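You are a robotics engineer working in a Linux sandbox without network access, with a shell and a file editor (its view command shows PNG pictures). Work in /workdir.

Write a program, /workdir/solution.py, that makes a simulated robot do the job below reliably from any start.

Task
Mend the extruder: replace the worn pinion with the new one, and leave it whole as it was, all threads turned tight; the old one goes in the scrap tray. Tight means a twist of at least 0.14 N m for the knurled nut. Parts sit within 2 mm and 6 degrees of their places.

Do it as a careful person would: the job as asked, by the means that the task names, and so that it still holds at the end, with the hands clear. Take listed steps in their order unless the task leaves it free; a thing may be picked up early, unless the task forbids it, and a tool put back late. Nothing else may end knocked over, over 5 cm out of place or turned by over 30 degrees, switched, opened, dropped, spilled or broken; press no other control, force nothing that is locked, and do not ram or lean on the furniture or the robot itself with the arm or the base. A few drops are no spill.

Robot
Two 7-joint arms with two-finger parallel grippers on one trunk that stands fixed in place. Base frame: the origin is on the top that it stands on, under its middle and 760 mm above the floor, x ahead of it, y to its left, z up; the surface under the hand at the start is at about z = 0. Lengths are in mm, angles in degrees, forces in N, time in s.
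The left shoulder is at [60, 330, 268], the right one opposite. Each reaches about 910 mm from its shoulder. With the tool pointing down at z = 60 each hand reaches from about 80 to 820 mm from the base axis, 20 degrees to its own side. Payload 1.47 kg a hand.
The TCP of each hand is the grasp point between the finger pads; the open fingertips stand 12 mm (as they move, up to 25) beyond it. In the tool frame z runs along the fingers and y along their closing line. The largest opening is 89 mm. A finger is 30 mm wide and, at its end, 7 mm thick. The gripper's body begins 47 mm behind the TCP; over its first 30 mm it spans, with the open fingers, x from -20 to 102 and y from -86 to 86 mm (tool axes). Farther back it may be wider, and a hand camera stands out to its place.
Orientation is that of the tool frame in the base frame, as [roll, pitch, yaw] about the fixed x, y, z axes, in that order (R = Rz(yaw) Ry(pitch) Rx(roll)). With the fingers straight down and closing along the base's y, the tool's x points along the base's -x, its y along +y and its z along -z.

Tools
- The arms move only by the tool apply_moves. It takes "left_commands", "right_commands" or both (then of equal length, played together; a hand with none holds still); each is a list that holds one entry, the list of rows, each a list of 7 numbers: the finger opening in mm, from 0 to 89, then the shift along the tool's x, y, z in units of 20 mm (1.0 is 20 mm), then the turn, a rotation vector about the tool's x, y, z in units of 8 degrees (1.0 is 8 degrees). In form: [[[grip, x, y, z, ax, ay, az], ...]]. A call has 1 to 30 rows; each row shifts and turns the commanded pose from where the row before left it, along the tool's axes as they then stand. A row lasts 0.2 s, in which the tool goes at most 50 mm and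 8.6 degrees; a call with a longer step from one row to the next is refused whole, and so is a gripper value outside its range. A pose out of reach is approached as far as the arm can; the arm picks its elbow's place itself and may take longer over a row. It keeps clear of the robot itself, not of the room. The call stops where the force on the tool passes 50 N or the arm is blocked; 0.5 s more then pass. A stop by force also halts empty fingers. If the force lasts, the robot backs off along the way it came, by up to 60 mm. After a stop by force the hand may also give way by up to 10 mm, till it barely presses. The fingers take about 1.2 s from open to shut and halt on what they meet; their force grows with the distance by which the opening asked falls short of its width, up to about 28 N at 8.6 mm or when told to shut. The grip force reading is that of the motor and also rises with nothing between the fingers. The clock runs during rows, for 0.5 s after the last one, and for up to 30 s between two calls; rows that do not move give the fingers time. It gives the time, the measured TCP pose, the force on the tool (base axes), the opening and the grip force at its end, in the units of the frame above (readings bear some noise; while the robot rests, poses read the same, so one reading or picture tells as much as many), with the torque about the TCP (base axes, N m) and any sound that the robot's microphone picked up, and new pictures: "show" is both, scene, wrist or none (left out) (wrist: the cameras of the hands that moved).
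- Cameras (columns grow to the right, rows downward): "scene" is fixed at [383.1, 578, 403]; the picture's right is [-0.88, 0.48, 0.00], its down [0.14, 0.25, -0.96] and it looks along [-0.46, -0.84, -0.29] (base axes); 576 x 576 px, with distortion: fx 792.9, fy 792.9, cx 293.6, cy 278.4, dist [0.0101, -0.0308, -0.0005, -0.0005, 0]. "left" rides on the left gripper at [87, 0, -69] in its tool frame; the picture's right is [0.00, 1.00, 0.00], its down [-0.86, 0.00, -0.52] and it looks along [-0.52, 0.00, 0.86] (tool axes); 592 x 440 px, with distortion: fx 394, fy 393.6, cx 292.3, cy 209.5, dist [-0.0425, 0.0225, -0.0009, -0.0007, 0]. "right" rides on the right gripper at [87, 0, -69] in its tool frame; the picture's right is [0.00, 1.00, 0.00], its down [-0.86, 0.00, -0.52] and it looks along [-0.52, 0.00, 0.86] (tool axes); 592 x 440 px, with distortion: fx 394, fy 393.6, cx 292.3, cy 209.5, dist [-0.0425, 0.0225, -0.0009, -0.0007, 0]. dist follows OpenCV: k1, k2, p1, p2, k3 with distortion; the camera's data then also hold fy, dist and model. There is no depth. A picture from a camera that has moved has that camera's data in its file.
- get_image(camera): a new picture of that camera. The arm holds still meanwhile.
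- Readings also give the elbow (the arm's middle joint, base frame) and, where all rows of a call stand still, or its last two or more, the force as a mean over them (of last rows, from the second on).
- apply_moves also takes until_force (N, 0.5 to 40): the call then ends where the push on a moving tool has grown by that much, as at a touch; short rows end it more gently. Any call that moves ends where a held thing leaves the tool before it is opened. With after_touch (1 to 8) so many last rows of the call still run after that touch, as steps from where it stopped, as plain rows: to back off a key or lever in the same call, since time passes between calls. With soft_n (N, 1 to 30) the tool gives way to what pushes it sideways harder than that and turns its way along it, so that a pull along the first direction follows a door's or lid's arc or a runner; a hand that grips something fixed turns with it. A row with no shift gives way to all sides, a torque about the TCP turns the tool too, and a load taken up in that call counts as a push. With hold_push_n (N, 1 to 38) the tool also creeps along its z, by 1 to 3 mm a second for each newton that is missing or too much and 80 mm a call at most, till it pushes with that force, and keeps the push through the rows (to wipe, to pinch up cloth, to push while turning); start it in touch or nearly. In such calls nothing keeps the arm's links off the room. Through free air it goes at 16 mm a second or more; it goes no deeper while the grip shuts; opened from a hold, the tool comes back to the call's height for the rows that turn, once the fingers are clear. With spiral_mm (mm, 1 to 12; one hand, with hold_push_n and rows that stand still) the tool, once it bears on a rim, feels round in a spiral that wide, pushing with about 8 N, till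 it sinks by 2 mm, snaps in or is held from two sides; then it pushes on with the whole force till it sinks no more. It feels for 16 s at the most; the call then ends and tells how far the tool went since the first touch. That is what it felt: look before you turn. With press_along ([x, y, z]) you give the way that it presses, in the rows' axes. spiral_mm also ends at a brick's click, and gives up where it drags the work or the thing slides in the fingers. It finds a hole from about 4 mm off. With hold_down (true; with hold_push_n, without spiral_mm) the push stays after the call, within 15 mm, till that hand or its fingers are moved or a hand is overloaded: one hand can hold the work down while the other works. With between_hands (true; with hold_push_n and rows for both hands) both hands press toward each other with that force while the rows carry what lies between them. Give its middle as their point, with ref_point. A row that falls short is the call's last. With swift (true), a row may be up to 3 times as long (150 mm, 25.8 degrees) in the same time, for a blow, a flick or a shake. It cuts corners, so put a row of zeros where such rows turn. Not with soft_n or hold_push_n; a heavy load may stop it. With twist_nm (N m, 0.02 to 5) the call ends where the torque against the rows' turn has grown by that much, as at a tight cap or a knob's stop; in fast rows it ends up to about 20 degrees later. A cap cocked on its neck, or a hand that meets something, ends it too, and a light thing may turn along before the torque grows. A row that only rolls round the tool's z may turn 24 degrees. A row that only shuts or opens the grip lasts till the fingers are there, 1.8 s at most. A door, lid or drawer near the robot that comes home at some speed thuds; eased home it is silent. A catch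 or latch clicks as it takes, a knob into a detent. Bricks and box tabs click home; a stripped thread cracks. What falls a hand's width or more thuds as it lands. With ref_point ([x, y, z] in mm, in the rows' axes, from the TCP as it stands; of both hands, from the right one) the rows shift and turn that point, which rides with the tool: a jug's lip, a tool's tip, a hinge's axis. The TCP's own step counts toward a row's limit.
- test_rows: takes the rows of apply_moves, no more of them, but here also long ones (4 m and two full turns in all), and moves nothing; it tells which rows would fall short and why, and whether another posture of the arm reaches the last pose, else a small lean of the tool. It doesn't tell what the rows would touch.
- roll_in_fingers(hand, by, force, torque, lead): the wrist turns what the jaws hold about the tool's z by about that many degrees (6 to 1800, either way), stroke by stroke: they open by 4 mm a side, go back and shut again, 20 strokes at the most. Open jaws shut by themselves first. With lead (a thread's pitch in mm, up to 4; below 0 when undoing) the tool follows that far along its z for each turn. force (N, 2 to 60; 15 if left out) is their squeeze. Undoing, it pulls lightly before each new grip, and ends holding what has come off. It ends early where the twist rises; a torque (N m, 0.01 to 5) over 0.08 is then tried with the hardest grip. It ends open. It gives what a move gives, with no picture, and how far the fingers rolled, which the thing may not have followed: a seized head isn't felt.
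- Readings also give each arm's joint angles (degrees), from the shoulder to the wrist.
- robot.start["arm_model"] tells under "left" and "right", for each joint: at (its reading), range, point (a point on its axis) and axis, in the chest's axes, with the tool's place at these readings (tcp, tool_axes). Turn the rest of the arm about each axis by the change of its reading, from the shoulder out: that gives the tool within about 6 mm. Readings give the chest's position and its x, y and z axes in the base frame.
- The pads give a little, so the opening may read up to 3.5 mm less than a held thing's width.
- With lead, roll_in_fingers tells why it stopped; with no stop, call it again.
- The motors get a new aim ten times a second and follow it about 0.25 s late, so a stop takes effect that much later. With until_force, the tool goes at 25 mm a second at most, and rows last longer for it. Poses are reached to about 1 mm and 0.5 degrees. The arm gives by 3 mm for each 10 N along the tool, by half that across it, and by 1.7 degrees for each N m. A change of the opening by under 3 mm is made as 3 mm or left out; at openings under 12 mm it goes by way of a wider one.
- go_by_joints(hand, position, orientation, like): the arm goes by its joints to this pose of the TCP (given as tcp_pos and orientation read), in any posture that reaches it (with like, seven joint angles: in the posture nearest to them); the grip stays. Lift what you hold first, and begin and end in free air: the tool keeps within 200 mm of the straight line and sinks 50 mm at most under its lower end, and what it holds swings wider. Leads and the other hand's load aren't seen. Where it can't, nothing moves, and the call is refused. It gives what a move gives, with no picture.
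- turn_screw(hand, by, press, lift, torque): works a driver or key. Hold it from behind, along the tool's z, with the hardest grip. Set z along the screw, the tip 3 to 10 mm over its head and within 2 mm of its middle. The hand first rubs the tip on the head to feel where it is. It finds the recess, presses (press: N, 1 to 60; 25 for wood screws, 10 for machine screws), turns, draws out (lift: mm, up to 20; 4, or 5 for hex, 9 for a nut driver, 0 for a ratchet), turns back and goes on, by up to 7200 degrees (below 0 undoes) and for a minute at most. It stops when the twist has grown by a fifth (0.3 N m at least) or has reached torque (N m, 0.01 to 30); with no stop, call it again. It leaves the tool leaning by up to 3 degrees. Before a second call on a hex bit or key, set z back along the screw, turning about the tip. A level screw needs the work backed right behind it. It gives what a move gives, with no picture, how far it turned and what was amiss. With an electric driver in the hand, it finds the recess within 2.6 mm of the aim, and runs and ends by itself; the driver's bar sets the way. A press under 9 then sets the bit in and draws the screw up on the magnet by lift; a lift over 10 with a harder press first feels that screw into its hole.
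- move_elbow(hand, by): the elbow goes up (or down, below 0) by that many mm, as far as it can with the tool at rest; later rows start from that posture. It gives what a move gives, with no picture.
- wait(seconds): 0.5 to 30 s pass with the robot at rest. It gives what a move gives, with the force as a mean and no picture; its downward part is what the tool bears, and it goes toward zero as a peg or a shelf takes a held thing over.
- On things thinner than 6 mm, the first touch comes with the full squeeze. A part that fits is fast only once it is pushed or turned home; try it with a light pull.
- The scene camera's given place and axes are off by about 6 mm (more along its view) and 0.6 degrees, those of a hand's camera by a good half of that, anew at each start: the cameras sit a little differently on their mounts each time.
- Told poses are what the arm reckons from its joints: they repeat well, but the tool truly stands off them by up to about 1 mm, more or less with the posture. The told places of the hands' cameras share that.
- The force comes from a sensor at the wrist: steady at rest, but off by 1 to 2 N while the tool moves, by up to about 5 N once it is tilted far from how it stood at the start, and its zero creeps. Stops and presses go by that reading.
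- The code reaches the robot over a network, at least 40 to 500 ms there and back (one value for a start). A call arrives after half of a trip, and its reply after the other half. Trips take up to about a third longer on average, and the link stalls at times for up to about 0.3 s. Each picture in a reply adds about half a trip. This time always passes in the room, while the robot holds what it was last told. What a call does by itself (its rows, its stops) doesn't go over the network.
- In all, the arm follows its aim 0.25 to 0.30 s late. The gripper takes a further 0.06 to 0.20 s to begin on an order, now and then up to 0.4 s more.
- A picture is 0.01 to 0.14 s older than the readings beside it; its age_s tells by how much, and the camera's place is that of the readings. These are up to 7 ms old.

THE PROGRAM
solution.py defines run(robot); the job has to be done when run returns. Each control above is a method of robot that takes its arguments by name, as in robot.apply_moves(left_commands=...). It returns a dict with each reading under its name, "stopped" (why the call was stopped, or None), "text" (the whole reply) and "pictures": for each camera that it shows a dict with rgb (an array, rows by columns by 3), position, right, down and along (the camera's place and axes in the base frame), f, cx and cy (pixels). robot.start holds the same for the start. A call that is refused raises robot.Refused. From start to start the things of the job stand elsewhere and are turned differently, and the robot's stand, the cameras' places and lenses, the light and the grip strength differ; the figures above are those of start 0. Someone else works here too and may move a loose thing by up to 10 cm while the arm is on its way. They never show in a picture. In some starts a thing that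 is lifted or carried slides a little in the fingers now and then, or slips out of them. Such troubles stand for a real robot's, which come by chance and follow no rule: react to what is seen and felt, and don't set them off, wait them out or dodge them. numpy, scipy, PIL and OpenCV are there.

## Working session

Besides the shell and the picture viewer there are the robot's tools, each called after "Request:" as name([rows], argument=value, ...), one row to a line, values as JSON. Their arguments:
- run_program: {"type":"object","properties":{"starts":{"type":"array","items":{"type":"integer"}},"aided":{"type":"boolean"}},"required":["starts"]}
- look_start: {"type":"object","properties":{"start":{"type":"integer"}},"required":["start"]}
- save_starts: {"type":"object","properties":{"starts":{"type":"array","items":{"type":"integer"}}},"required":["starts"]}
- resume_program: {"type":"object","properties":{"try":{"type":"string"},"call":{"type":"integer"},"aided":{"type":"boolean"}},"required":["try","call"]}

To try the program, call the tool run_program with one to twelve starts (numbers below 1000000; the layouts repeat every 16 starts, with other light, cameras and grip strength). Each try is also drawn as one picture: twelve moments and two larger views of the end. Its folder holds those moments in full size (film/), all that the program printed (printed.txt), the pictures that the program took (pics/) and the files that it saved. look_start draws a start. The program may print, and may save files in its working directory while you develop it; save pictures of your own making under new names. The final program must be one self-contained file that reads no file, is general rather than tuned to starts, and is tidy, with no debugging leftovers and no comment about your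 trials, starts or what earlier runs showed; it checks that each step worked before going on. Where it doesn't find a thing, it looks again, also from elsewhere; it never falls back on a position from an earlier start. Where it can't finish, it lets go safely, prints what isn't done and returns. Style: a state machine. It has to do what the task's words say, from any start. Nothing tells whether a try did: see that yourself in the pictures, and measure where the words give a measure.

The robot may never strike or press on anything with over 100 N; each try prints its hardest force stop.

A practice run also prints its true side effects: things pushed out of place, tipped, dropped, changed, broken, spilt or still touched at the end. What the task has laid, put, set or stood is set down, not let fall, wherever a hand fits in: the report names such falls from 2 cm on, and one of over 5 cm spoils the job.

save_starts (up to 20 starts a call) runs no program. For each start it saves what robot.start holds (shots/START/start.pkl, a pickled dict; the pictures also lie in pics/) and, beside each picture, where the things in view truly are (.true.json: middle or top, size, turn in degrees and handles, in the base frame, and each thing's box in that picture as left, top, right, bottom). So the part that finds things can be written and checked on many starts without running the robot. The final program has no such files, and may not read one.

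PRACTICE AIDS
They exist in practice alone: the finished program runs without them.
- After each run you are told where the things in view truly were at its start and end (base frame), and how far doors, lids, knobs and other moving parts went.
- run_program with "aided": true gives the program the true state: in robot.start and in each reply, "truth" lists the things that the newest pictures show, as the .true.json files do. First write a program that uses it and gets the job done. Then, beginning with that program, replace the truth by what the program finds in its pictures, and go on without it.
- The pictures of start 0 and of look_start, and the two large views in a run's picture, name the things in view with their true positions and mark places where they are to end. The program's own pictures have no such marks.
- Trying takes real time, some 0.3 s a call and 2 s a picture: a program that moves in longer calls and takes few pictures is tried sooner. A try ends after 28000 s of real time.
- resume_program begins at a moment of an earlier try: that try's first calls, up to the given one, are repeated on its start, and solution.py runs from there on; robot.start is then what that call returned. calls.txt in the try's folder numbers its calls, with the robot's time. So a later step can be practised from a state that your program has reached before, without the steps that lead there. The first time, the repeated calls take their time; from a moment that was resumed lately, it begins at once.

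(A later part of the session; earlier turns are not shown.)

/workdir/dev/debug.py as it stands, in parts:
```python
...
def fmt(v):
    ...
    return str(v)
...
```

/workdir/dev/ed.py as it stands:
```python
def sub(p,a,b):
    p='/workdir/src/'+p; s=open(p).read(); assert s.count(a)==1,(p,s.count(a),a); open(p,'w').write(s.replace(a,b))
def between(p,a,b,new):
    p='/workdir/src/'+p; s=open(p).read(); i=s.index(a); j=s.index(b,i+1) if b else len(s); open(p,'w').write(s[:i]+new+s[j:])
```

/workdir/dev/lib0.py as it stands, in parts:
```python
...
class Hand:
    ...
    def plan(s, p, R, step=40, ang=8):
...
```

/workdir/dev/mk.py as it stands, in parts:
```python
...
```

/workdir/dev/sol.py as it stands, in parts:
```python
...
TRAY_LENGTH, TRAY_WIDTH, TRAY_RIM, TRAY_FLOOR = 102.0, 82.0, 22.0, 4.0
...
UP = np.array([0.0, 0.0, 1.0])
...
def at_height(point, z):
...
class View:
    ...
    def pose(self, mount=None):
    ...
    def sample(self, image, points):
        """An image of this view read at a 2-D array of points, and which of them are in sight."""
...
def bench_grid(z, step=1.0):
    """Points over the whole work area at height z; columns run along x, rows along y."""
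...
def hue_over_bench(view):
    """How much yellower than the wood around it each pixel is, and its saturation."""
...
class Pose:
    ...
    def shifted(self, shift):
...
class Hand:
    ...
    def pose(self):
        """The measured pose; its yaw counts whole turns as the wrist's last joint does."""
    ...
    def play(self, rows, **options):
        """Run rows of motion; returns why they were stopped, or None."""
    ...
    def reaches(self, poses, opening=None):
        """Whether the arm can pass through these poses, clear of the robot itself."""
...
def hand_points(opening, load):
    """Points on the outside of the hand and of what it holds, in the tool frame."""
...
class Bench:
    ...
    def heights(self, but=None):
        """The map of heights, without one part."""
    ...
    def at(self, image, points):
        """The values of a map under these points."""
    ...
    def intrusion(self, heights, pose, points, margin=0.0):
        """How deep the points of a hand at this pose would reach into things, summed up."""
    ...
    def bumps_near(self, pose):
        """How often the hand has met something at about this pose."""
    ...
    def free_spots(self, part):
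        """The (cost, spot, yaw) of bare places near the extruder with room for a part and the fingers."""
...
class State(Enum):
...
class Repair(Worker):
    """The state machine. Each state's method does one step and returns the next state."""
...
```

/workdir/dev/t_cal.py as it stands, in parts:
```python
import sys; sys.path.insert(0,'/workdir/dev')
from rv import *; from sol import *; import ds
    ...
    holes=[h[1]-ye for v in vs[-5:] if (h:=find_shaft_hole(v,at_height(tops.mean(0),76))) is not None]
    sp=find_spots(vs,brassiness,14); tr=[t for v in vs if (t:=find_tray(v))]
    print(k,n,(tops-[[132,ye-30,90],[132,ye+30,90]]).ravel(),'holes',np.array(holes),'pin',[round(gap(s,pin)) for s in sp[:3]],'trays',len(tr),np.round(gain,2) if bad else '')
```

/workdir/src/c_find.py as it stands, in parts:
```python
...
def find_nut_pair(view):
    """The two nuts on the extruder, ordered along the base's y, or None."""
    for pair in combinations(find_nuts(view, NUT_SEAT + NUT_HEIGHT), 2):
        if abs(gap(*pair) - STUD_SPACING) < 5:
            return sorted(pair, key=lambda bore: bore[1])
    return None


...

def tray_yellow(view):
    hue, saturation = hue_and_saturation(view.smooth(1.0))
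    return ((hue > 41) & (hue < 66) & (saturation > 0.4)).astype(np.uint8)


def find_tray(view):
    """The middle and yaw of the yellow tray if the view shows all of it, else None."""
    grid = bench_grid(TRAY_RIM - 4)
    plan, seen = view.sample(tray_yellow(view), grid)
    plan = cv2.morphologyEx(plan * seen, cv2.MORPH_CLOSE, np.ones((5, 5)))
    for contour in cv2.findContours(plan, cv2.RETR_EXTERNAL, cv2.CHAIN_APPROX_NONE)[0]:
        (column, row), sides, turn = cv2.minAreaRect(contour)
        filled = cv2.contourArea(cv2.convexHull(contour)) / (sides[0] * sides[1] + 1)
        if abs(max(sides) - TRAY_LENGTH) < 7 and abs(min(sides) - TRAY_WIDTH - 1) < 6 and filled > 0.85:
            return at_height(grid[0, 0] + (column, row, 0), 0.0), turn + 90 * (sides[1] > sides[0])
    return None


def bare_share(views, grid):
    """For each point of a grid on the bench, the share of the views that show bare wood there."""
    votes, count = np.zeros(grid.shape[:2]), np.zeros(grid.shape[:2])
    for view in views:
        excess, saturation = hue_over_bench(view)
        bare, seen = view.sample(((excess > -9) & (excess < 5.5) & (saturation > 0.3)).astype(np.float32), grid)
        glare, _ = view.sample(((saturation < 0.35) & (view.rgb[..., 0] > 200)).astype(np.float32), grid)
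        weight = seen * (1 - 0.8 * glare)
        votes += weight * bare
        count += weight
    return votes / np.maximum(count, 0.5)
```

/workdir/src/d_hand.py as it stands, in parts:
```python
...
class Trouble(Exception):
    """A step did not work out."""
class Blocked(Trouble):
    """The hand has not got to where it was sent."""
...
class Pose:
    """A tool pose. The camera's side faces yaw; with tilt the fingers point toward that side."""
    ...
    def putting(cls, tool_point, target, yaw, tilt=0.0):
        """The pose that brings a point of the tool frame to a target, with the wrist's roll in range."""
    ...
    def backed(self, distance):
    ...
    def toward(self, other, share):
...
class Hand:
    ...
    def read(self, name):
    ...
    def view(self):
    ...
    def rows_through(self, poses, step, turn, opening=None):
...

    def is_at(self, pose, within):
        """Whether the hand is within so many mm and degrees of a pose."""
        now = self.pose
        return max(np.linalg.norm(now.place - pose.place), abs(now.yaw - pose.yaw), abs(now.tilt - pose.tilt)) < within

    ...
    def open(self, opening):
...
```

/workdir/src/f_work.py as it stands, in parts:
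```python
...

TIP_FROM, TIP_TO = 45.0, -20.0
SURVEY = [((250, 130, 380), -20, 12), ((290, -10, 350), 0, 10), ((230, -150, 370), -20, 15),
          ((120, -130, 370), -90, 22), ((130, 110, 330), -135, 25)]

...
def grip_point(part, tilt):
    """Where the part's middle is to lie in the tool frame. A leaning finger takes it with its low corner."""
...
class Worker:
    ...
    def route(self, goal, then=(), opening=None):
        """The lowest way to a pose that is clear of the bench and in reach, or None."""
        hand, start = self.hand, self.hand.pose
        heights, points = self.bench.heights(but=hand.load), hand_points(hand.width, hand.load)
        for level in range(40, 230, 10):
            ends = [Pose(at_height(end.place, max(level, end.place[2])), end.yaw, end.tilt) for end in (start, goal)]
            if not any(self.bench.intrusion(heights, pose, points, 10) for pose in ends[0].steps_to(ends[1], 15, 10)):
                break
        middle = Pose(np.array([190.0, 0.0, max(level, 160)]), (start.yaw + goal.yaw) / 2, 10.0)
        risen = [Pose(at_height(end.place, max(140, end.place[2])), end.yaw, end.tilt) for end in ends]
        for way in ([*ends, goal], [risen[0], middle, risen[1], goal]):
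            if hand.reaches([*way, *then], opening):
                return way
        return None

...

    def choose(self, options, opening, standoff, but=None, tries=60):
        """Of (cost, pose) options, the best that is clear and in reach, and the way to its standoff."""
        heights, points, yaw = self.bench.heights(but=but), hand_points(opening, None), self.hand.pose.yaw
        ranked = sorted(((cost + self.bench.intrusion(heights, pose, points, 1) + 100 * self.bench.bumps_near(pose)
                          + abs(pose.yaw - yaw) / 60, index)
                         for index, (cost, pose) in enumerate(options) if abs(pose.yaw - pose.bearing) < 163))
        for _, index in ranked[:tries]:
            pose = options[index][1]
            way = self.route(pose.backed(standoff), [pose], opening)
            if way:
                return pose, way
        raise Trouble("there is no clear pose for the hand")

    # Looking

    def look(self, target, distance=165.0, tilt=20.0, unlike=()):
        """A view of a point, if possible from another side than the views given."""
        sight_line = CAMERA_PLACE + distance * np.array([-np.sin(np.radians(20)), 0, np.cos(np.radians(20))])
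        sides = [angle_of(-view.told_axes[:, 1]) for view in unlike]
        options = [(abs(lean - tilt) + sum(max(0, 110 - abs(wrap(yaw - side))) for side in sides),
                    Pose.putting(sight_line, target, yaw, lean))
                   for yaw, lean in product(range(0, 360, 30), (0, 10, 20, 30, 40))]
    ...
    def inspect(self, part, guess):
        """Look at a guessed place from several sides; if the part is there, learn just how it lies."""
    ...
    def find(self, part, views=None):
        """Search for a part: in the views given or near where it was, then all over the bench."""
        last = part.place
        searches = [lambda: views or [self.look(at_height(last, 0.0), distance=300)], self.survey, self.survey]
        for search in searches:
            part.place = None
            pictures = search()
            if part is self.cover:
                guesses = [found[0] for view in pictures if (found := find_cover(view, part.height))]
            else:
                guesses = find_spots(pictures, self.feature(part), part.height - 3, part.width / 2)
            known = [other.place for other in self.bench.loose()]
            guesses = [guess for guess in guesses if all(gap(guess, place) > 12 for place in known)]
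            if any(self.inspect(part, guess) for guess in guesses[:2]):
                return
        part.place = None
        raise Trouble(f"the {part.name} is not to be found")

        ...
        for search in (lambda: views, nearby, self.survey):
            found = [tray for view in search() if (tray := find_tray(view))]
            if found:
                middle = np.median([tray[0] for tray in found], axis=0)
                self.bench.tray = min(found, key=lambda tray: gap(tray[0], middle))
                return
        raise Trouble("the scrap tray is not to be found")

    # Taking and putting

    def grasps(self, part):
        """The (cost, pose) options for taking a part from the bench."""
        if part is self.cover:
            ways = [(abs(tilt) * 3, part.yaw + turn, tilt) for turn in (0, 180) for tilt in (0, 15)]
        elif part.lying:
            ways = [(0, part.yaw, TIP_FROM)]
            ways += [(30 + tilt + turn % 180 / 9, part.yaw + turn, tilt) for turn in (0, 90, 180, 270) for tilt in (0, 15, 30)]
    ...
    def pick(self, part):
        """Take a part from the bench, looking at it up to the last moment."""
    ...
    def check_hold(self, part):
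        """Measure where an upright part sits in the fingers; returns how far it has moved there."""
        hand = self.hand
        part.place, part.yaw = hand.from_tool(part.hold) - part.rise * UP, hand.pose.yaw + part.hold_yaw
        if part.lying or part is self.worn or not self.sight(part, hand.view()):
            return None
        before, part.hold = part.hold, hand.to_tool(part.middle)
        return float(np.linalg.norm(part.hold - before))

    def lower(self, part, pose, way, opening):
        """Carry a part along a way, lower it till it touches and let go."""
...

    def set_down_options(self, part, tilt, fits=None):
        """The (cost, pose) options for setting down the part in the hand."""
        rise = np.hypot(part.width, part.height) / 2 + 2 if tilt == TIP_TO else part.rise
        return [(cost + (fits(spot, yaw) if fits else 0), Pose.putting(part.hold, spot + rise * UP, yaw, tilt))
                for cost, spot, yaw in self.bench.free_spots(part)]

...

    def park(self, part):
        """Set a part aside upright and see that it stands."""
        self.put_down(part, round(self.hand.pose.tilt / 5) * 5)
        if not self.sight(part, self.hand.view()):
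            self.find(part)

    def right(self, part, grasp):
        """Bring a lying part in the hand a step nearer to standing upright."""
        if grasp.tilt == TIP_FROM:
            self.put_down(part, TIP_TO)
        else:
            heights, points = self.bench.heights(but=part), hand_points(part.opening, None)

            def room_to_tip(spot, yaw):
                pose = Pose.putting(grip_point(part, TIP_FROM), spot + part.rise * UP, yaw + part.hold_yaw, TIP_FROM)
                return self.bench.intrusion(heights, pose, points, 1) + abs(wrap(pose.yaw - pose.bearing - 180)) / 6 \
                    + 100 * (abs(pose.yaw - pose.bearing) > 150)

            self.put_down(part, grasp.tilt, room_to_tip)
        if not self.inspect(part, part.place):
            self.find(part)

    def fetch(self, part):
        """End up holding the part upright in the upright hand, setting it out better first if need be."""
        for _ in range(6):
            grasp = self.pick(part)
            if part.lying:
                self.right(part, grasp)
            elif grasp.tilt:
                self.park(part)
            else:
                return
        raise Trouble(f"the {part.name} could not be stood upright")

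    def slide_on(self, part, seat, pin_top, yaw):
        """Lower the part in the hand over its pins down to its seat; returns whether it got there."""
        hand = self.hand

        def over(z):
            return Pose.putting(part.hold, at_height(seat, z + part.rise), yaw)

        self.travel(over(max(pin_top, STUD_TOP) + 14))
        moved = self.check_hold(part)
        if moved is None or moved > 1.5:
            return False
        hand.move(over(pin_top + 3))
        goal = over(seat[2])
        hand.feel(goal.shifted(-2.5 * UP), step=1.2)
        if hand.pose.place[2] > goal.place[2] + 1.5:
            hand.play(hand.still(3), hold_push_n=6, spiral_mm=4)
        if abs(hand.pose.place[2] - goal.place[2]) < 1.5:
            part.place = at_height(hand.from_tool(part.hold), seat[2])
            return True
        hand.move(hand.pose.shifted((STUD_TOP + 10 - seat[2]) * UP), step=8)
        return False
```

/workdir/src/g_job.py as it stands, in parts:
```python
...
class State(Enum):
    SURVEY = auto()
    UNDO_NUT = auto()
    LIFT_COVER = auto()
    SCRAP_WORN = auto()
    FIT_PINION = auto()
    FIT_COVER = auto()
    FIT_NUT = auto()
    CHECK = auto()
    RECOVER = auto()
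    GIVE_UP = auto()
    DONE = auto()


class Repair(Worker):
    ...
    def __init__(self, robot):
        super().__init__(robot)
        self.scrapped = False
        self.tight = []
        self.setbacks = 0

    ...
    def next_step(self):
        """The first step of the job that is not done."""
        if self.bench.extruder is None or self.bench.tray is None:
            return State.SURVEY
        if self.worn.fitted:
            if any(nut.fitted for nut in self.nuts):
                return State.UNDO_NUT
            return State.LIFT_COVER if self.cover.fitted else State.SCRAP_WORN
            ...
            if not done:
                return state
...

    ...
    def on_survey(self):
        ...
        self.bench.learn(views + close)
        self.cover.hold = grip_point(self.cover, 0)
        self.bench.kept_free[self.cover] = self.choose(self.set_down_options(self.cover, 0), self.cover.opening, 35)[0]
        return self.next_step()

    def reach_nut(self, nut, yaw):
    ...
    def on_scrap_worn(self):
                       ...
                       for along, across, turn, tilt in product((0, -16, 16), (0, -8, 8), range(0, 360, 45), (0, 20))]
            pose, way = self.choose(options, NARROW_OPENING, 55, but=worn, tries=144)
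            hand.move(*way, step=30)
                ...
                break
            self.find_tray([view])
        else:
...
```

```bash
cd /workdir; cat > /tmp/h1.py <<'E'
def on_exp(self):
    h=self.hand; h.load=None; h.opening=28
    p=h.pose; print(fmt(p))
    print(h.robot.test_rows(left_commands=[[[28,0,0,-1.5,0,0,0]]*3])['text'][:600])
    h.play([[28,0,0,-1.5,0,0,0]]*3); print(fmt(h.pose), h.reading['text'][:330], '...', h.reading['text'][-420:])
    h.play([[28,0,0,1.0,0,0,0]]); print(fmt(h.pose))
    for d in ((0,0,80),(30,30,80),(60,60,80)): print(d,h.reaches([h.pose.shifted(np.array(d))]))
    return State.DONE
Repair.on_fit_pinion=on_exp
E
python3 dev/mk.py --state runs/021_start116/state_224.b64 --hook /tmp/h1.py; echo "== slide_on / holds"; for r in 115 126; do grep -E "^==|^!!|slide_on|check_hold|spiral|tighten|lower" runs/021_start$r/log.txt | sed -E 's/ +/ /g; s/ P\(.*//; s/hold \[[^]]*\]//' | cut -c1-125; done
```

```text
== slide_on / holds
== on_survey call 0 t 0
== on_undo_nut call 51 t 72.7
 check_hold <nut [131.3 -56. 96. ] 180.1 > -> 1.82
 lower <nut [203.1 -24.2 0. ] 110.1 >
== on_undo_nut call 110 t 203.1
 check_hold <nut [130.3 4.2 96.2] 180.1 > -> 2.70
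 lower <nut [178.7 53.5 0. ] 200.2 >
== on_lift_cover call 171 t 335.9
 check_hold <cover [132. -23.1 68. ] 89.6 > -> 0.93
 lower <cover [ 156.9 -123.2 0. ] 60.4 >
== on_scrap_worn call 193 t 373.0
 check_hold <worn pinion [132. -20.1 50. ] 0.0 > -> None
 lower <worn pinion [ 29.7 -118. 0. ] -0.1 >
== on_fit_pinion call 211 t 402.0
 check_hold <new pinion [ 89.4 197. 0. ] 0.0 > -> None
 lower <new pinion [ 101.1 -105.1 0. ] 14.8 >
 check_hold <new pinion [ 100.7 -106.1 -0. ] 14.8 > -> 0.31
 check_hold <new pinion [132.4 -20.4 98. ] -0.7 > -> 0.74
 405 542.8 3 [131.1, -19.9, 83.2] [-179.2, -0.5, -90.2] F [1.6, 0.0, 0.2] Tz -0.01 w 16.0 J7 -14.0 {'hold_push_n': 6, 'spiral
 slide_on <new pinion [131.6 -21. 50. ] -0.7 > [132. -20.1 50. ] 72.20 -90.40 -> True
== on_fit_cover call 407 t 546.1
 check_hold <cover [ 135.5 -173.9 0. ] 60.2 > -> 0.24
 check_hold <cover [131.4 -24.2 98.3] 89.5 > -> 0.10
 444 605.9 3 [131.5, -23.6, 95.4] [179.8, 0.0, 89.6] F [0.2, -0.3, 0.6] Tz -0.01 w 29.9 J7 168.9 {'hold_push_n': 6, 'spiral_m
 slide_on <cover [131.5 -23.2 68. ] 89.5 > [131.6 -24. 68. ] 84.00 89.60 -> True
== on_fit_nut call 447 t 609.2
 check_hold <nut [203.9 -24.8 0. ] 110.1 > -> None
 check_hold <nut [131.2 -54. 98. ] 180.5 > -> 0.65
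 slide_on <nut [132.1 -53.2 81. ] 180.5 > [131.4 -53.4 81. ] 84.00 70.00 -> True
 tighten
== on_fit_nut call 520 t 764.1
 check_hold <nut [178.6 53.8 0. ] 200.2 > -> 0.72
 check_hold <nut [133.4 6.9 97.8] 180.1 > -> 0.22
 slide_on <nut [132.5 7.2 81. ] 180.1 > [133.2 7.3 81. ] 84.00 70.00 -> True
 tighten
== on_check call 591 t 919.6
== on_survey call 0 t 0
== on_undo_nut call 44 t 71.5
 check_hold <nut [132.6 -53.4 97.1] 180.0 > -> 0.49
 lower <nut [199.3 -64.4 0. ] 109.6 >
== on_undo_nut call 104 t 210.6
 check_hold <nut [131. 4.2 96. ] 179.7 > -> 0.93
 lower <nut [ 157.1 -108.4 0. ] 49.9 >
== on_lift_cover call 158 t 345.3
 check_hold <cover [132.2 -22.2 68. ] 90.3 > -> 0.72
 lower <cover [173.5 76.3 0. ] 179.9 >
== on_scrap_worn call 179 t 382.4
 check_hold <worn pinion [132.4 -19.2 50. ] 0.0 > -> None
 lower <worn pinion [ 78.4 -147.2 0. ] 0.1 >
== on_fit_pinion call 197 t 416.8
 check_hold <new pinion [ 47.2 -59.5 0. ] 0.0 > -> None
 check_hold <new pinion [132.2 -19.6 99. ] -14.7 > -> 0.32
 slide_on <new pinion [131.3 -19.8 50. ] -14.7 > [132.2 -19.2 50. ] 72.20 -89.70 -> True
== on_fit_cover call 218 t 451.9
 check_hold <cover [173.6 77.3 -0. ] 179.6 > -> 0.50
 check_hold <cover [131.5 -23.2 97.7] 90.4 > -> 0.49
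 slide_on <cover [131.6 -23.2 68. ] 90.4 > [131.4 -22.8 68. ] 84.00 -89.70 -> True
== on_fit_nut call 239 t 489.3
 check_hold <nut [198. -63.9 -0. ] 109.6 > -> 0.05
 check_hold <nut [131.6 -53.7 98.5] 224.4 > -> 0.40
 slide_on <nut [131.3 -52.7 81. ] 224.4 > [131.2 -53.4 81. ] 84.00 70.00 -> True
 tighten
== on_fit_nut call 311 t 656.5
 check_hold <nut [ 156.9 -108.6 0. ] 49.9 > -> None
 check_hold <nut [132.4 6. 98.2] 224.8 > -> 0.68
 slide_on <nut [132.2 7.4 81. ] 224.8 > [133.1 7.2 81. ] 84.00 70.00 -> True
 tighten
== on_check call 404 t 860.4
```

Request:
resume_program(try="runs/021_start116", call=243)

```text
start 116: the program ran to its end; ended at 464 s after 6 calls; force stops 0; side effects: none; picture: runs/022_start116/film.png
truly, at the start (base frame, mm): idler roller middle [132.0, -36.0, 58.0], turned -90.0 degrees; pinion middle [74.0, 54.0, 8.0], turned -87.0 degrees; extruder cover middle [132.0, -23.0, 72.0], turned -90.0 degrees; knurled nut middle [132.0, 7.0, 83.0], turned -90.0 degrees; knurled nut middle [132.0, -53.0, 83.0], turned -90.0 degrees; worn pinion middle [132.0, -20.0, 59.0], turned -90.0 degrees; small monitor power switch middle [565.0, 145.0, 109.0], turned to -12.0 degrees (shut -12.0, open 12.0); bench power supply power switch middle [398.0, -300.0, 64.0], turned to -12.0 degrees (shut -12.0, open 12.0); bench power supply middle [481.0, -260.0, 75.0], turned -90.0 degrees; bench power supply volts dial middle [394.0, -238.0, 62.0], turned to 0.0 degrees (shut 0.0, open 270.0); small monitor middle [565.0, 355.0, 160.0], turned -90.0 degrees; drill charging dock middle [485.0, 45.0, 12.0], turned -90.0 degrees; test cradle clamp middle [300.0, -193.0, 87.0], turned to 105.0 degrees (shut 0.0, open 105.0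); red banana plug middle [343.0, -280.0, 33.0], turned -90.0 degrees; soldering station middle [374.0, 240.0, 45.0], turned -90.0 degrees; soldering station power switch middle [310.0, 196.0, 59.0], turned to -12.0 degrees (shut -12.0, open 12.0)
truly, at the end (base frame, mm): idler roller middle [132.0, -36.0, 58.0], turned -90.0 degrees; pinion middle [14.0, -131.0, 8.0], turned 45.0 degrees; extruder cover middle [182.0, 85.0, 4.0], turned 45.0 degrees; knurled nut middle [185.0, -109.0, 7.0], turned 16.0 degrees; knurled nut middle [206.0, -24.0, 7.0], turned -14.0 degrees; worn pinion middle [108.0, -148.0, 13.0], turned -89.0 degrees; scrap top [107.0, -148.0, 4.0], turned -54.0 degrees; scrap tray middle [107.0, -148.0, 11.0], turned -54.0 degrees; extruder body middle [132.0, -23.0, 45.0], turned -90.0 degrees; flux brush middle [215.0, -160.0, 10.0], turned -90.0 degrees; lithium cell middle [248.0, -81.0, 9.0], turned -85.0 degrees; test cradle clamp middle [300.0, -193.0, 87.0], turned to 105.0 degrees (shut 0.0, open 105.0); lithium cell middle [311.0, -91.0, 9.0], turned -85.0 degrees; driver board middle [255.0, 40.0, 4.0], turned -82.0 degrees; test cradle middle [305.0, -260.0, 16.0], turned -90.0 degrees; heat gun middle [325.0, -735.0, 97.0], turned -90.0 degrees
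truly, parts that move: small monitor power switch turns from -12 (shut) to 12 (open) degrees: -12 at the start, -12 to -12 on the way, -12 at the end; bench power supply power switch turns from -12 (shut) to 12 (open) degrees: -12 at the start, -12 to -12 on the way, -12 at the end; bench power supply volts dial turns from 0 (shut) to 270 (open) degrees: 0 at the start, 0 to 0 on the way, 0 at the end; test cradle clamp turns from 0 (shut) to 105 (open) degrees: 105 at the start, 105 to 105 on the way, 105 at the end; soldering station power switch turns from -12 (shut) to 12 (open) degrees: -12 at the start, -12 to -12 on the way, -12 at the end; charger front sprung contact slides from 0 (shut) to 7 (open) mm: -0 at the start, -0 to -0 on the way, -0 at the end; charger rear sprung contact slides from 0 (shut) to 7 (open) mm: -0 at the start, -0 to -0 on the way, -0 at the end
P([  18.7 -135.6   29.8] -225 15)
left hand would fall short: row 2, 3 (row 2: the arm would meet the other arm; short by 7.0 mm and 0.0 degrees; no clear posture reaches the last pose from here; it does with the tool turned by [-10.0, 10.0, 4.0] degrees about the base axes)
P([  28.7 -145.    80.5] -225 15) t: 461.8
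left_tcp_pos: [28.7, -145.0, 80.5]
left_orientation: [-179.9, -15.1, 135.2]
left_contact_force: [0.0, 0.6, -0.1]
left_torque: [-0.07, 0.01, 0.02]
left_grip_width: 27.6
left_finger_force: 0.1
left_joint angles: [105.4, 21.3, -17.1, 114.8, 19.8, 57.5, -148.7]
left_elbow: [34.2, 178.2, 523.1]
left hand out of reach, approa ... right_orientation: [-179.8, 0.0, -83.9]
right_contact_force: [0.1, -0.2, -0.2]
right_torque: [0.04, 0.0, -0.01]
right_grip_width: 88.8
right_finger_force: 0.1
right_joint angles: [-81.3, -16.8, -2.5, 117.4, -0.5, 79.4, 0.3]
right_elbow: [53.1, -296.1, 563.9]
left joints allow a turn about the tool's z of: [30.0, -120.0]
chest position: [-0.1, 0.2, 267.8]
chest axes: [[1.0, 0.0, 0.0], [0.0, 1.0, 0.0], [0.0, 0.0, 1.0]]
P([  25.1 -141.3   61.2] -225 15)
(0, 0, 80) False
(30, 30, 80) True
(60, 60, 80) True
```

```bash
cd /workdir; python3 - <<'E'
import sys,re; sys.path.insert(0,'/workdir/dev')
from ed import *
# tray
between('c_find.py','def tray_yellow','def bare_share','''def tray_yellow(view):
    excess, saturation = hue_over_bench(view)
    return ((excess > 12) & (excess < 45) & (saturation > 0.35)).astype(np.float32)


def find_tray(views):
    """The middle and yaw of the yellow tray if the views together show all of it, else None."""
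    grid = bench_grid(TRAY_RIM - 1)
    samples = [view.sample(tray_yellow(view), grid) for view in views]
    share = sum(plan * seen for plan, seen in samples) / np.maximum(sum(seen * 1.0 for _, seen in samples), 1)
    yellow = cv2.morphologyEx((share > 0.55).astype(np.uint8), cv2.MORPH_CLOSE, np.ones((5, 5)))
    yellow = cv2.morphologyEx(ndimage.binary_fill_holes(yellow).astype(np.uint8), cv2.MORPH_OPEN, np.ones((9, 9)))
    for contour in cv2.findContours(yellow, cv2.RETR_EXTERNAL, cv2.CHAIN_APPROX_NONE)[0]:
        (column, row), sides, turn = cv2.minAreaRect(contour)
        filled = cv2.contourArea(cv2.convexHull(contour)) / (sides[0] * sides[1] + 1)
        if abs(max(sides) - TRAY_LENGTH) < 10 and abs(min(sides) - TRAY_WIDTH) < 10 and filled > 0.8:
            return at_height(grid[0, 0] + (column, row, 0), 0.0), turn + 90 * (sides[1] > sides[0])
    return None


''')
between('f_work.py','    def find_tray','    # Taking and putting','''    def find_tray(self, views=None):
        """Find the scrap tray: in the views given or near where it was, then all over the bench."""
        for search in (lambda: views or [self.look(self.bench.tray[0], distance=280)], self.survey, self.survey):
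            found = find_tray(search())
            if found:
                self.bench.tray = found
                return
        raise Trouble("the scrap tray is not to be found")

''')
sub('g_job.py','self.find_tray([view])','self.find_tray()')
# retreat
sub('d_hand.py','''    def is_at(self''','''    def retreat(self, distance):
        """Draw back along the fingers, as far as the arm can."""
        stopped = self.play(self.rows_through([self.pose.backed(distance)], 12, 7.5))
        if stopped:
            raise Blocked(f"the hand was stopped on its way: {stopped}")

    def is_at(self''')
for f in ('f_work.py','g_job.py'):
    p='/workdir/src/'+f; s=open(p).read()
    s=re.sub(r'hand\.move\((?:self\.)?(?:hand\.)?pose\.backed\((\d\d)\), step=(?:15|20)\)',lambda m:f'hand.retreat({m.group(1)})' if int(m.group(1))>=30 else m.group(0),s); open(p,'w').write(s)
sub('f_work.py','''        for way in ([*ends, goal], [risen[0], middle, risen[1], goal]):
''','''        inward = Pose(risen[0].toward(middle, 0.3).place, start.yaw, start.tilt)
        for way in ([*ends, goal], [risen[0], middle, risen[1], goal], [inward, middle, risen[1], goal]):
''')
sub('f_work.py','''    def choose(self, options, opening, standoff, but=None, tries=60):
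        """Of (cost, pose) options, the best that is clear and in reach, and the way to its standoff."""
''','''    def choose(self, options, opening, standoff, but=None, then=lambda pose: []):
        """Of (cost, pose) options, the best that is clear and in reach, and the way to its standoff.

        `then` gives, for a pose, further poses that the hand is to take from there.
        """
''')
between('f_work.py','        heights, points, yaw = self.bench.heights(but=but)','    # Looking','''        heights, points, yaw = self.bench.heights(but=but), hand_points(opening, None), self.hand.pose.yaw

        def trouble(pose):
            return self.bench.intrusion(heights, pose, points, 1) + 100 * self.bench.bumps_near(pose)

        plans = [(cost + abs(pose.yaw - yaw) / 60, [pose, *then(pose)]) for cost, pose in options]
        plans = [(cost + sum(map(trouble, poses)), poses) for cost, poses in plans
                 if all(abs(pose.yaw - pose.bearing) < 163 for pose in poses)]
        for cost, poses in sorted(plans, key=lambda plan: plan[0]):
            way = cost < HOPELESS and self.route(poses[0].backed(standoff), poses, opening)
            if way:
                return poses[0], way
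        raise Trouble("there is no clear pose for the hand")

''')
sub('f_work.py','TIP_FROM, TIP_TO = 45.0, -20.0\n','TIP_FROM, TIP_TO = 45.0, -20.0\nHOPELESS = 1500.0\n')
sub('g_job.py',', but=worn, tries=144)',', but=worn)')
between('f_work.py','    def set_down_options','    def park','''    def set_down_options(self, part, tilt):
        """The (cost, pose) options for setting down the part in the hand."""
        rise = np.hypot(part.width, part.height) / 2 + 2 if tilt == TIP_TO else part.rise
        return [(cost, Pose.putting(part.hold, spot + rise * UP, yaw, tilt))
                for cost, spot, yaw in self.bench.free_spots(part)]

    def put_down(self, part, tilt, then=lambda pose: []):
        """Set the part in the hand down on a free spot."""
        self.lower(part, *self.choose(self.set_down_options(part, tilt), part.opening, 35, part, then), part.opening)

''')
between('f_work.py','    def right(','    def slide_on','''    def right(self, part, grasp):
        """Bring a lying part in the hand a step nearer to standing: tip it up, or lay it where that can be done."""
        def tipping_grasp(pose):
            middle = pose.place + pose.axes @ part.hold
            tipping = Pose.putting(grip_point(part, TIP_FROM), middle, pose.yaw + part.hold_yaw, TIP_FROM)
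            return [pose.backed(50), tipping.backed(60), tipping]

        if grasp.tilt == TIP_FROM:
            self.put_down(part, TIP_TO)
        else:
            self.put_down(part, grasp.tilt, tipping_grasp)
        if not self.inspect(part, part.place):
            self.find(part)

    def set_out(self, part):
        """Move a loose part until it stands upright where the upright hand can take it."""
        for _ in range(6):
            if not part.lying and self.choose(self.grasps(part), part.opening, 60, part)[0].tilt == 0:
                return
            grasp = self.pick(part)
            if part.lying:
                self.right(part, grasp)
            else:
                self.park(part)
        raise Trouble(f"the {part.name} could not be stood upright")

    def fetch(self, part):
        """End up holding a loose part upright in the upright hand."""
        for _ in range(3):
            self.set_out(part)
            grasp = self.pick(part)
            if not part.lying and grasp.tilt == 0:
                return
            self.put_down(part, grasp.tilt)
        raise Trouble(f"the {part.name} could not be taken upright")

''')
sub('f_work.py','''        moved = self.check_hold(part)
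        if moved is None or moved > 1.5:
            return False
''','''        if self.check_hold(part) > 2.0:
            return False
''')
sub('f_work.py','''returns how far it has moved there."""''','''returns how far it is seen to have slid."""''')
sub('f_work.py','''            return None
        before, part.hold''','''            return 0.0
        before, part.hold''')
sub('f_work.py','''            if any(self.inspect(part, guess) for guess in guesses[:2]):''','''            guesses.sort(key=lambda guess: self.bench.at(self.bench.clutter, guess) >= 80)
            if any(self.inspect(part, guess) for guess in guesses[:2]):''')
sub('g_job.py','''    SURVEY = auto()
''','''    SURVEY = auto()
    SET_OUT = auto()
''')
sub('g_job.py','''        self.cover.hold = grip_point(self.cover, 0)
        self.bench.kept_free[self.cover] = self.choose(self.set_down_options(self.cover, 0), self.cover.opening, 35)[0]
        return self.next_step()
''','''        self.surveyed = True
        return self.next_step()

    def on_set_out(self):
        """Have the new pinion ready, and a place for the cover, before anything is taken apart."""
        cover = self.cover
        self.set_out(self.new)
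        cover.hold = grip_point(cover, 0)
        self.bench.kept_free[cover] = self.choose(self.set_down_options(cover, 0), cover.opening, 35)[0]
        return self.next_step()
''')
sub('g_job.py','''        if self.bench.extruder is None or self.bench.tray is None:
            return State.SURVEY
''','''        if not self.surveyed:
            return State.SURVEY
        if not self.bench.kept_free:
            return State.SET_OUT
''')
sub('g_job.py','''        self.scrapped = False
''','''        self.surveyed = self.scrapped = False
''')
E
sed -i 's/tr=\[t for v in vs if (t:=find_tray(v))\]/tr=find_tray(vs)/; s/.trays.,len(tr)/"tray",tr and (tr[0][:2],round(tr[1])),sum(find_tray([v]) is not None for v in vs)/; s/(tops-\[\[132,ye-30,90\],\[132,ye+30,90\]\]).ravel(),.holes.,np.array(holes),//' dev/t_cal.py; python3 dev/mk.py; grep -n "retreat" src/f_work.py src/g_job.py | wc -l;  (python3 dev/t_cal.py 0 > /tmp/a.txt 2>&1 &  python3 dev/t_cal.py 1 > /tmp/b.txt 2>&1; wait); paste <(sed -E 's/ +/ /g; s/array//' /tmp/a.txt) <(sed -E 's/ +/ /g; s/array//; s/.*tray//' /tmp/b.txt)
```

```text
7
10 10 pin [1, 112, 92] tray (([ 130.38, -159.06]), 155) 3 	 (([ 130.44, -159.01]), 154) 3 [1.01 1.05 1.02]
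14 10 pin [1, 232, 223] tray (([ 81.08, -145.74]), 30) 7 	 (([ 81.41, -145.58]), 30) 6 [0.78 0.84 0.9 ]
100 9 pin [3, 184, 177] tray (([ 110.75, -146.65]), 36) 5 	 (([ 110.66, -146.88]), 37) 5 [0.95 0.97 0.94]
101 9 pin [6, 156, 160] tray (([ 28.48, -155.9 ]), 161) 3 	 (([ 28.22, -156.2 ]), 161) 3 [0.99 1.03 0.95]
102 9 pin [4, 230, 215] tray (([ 114.32, -143.92]), 20) 5 	 (([ 114.1 , -144.09]), 21) 5 [1.13 0.98 1.05]
103 9 pin [1, 209, 231] tray (([ 92.56, -127.33]), 165) 6 	 (([ 92.49, -127.35]), 165) 6 [1.38 1.34 1.32]
104 10 pin [0, 94, 112] tray (([ 37.5, -149.5]), 0) 4 	 (([ 38.04, -146.67]), 177) 3 [1.34 1.33 1.48]
105 10 pin [1, 120, 370] tray None 2 	 None 2 [0.77 0.82 0.83]
107 9 pin [2, 40, 66] tray (([ 79.02, -197.4 ]), 169) 4 	 (([ 79. , -197.5]), 169) 4 [0.81 0.91 0.92]
108 8 pin [0, 206, 64] tray (([ 65.75, -132.42]), 151) 5 	 (([ 65.43, -132.39]), 151) 3 [1.01 1.06 0.98]
96 10 pin [0, 56, 64] tray (([ 53.21, -197.64]), 10) 4 	 (([ 53.12, -197.66]), 10) 4 [0.89 0.93 0.89]
97 10 pin [1, 113, 289] tray (([ 27.3 , -112.77]), 176) 6 	 (([ 27.53, -112.57]), 176) 6 [1.02 0.98 1.04]
98 8 pin [1, 79, 95] tray (([ 21.53, -183.19]), 174) 5 	 (([ 21.3 , -183.26]), 174) 5 [1.08 1.16 1.06]
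99 9 pin [2, 218, 239] tray (([ 34.52, -116.97]), 102) 4 	 (([ 34.3 , -116.98]), 102) 4 [0.94 0.83 0.91]
115 9 pin [1, 219, 240] tray (([ 33.36, -116.93]), 102) 3 	 (([ 33.45, -116.94]), 102) 3 [1.26 1.16 1.17]
116 9 pin [1, 183, 177] tray (([ 108.37, -146.64]), 36) 6 	 (([ 108.39, -146.78]), 36) 6 [0.9 0.94 0.97]
126 9 pin [1, 224, 232] tray (([ 79.77, -145.42]), 30) 6 	 (([ 79.7 , -145.63]), 30) 5 [0.84 0.82 0.88]
```

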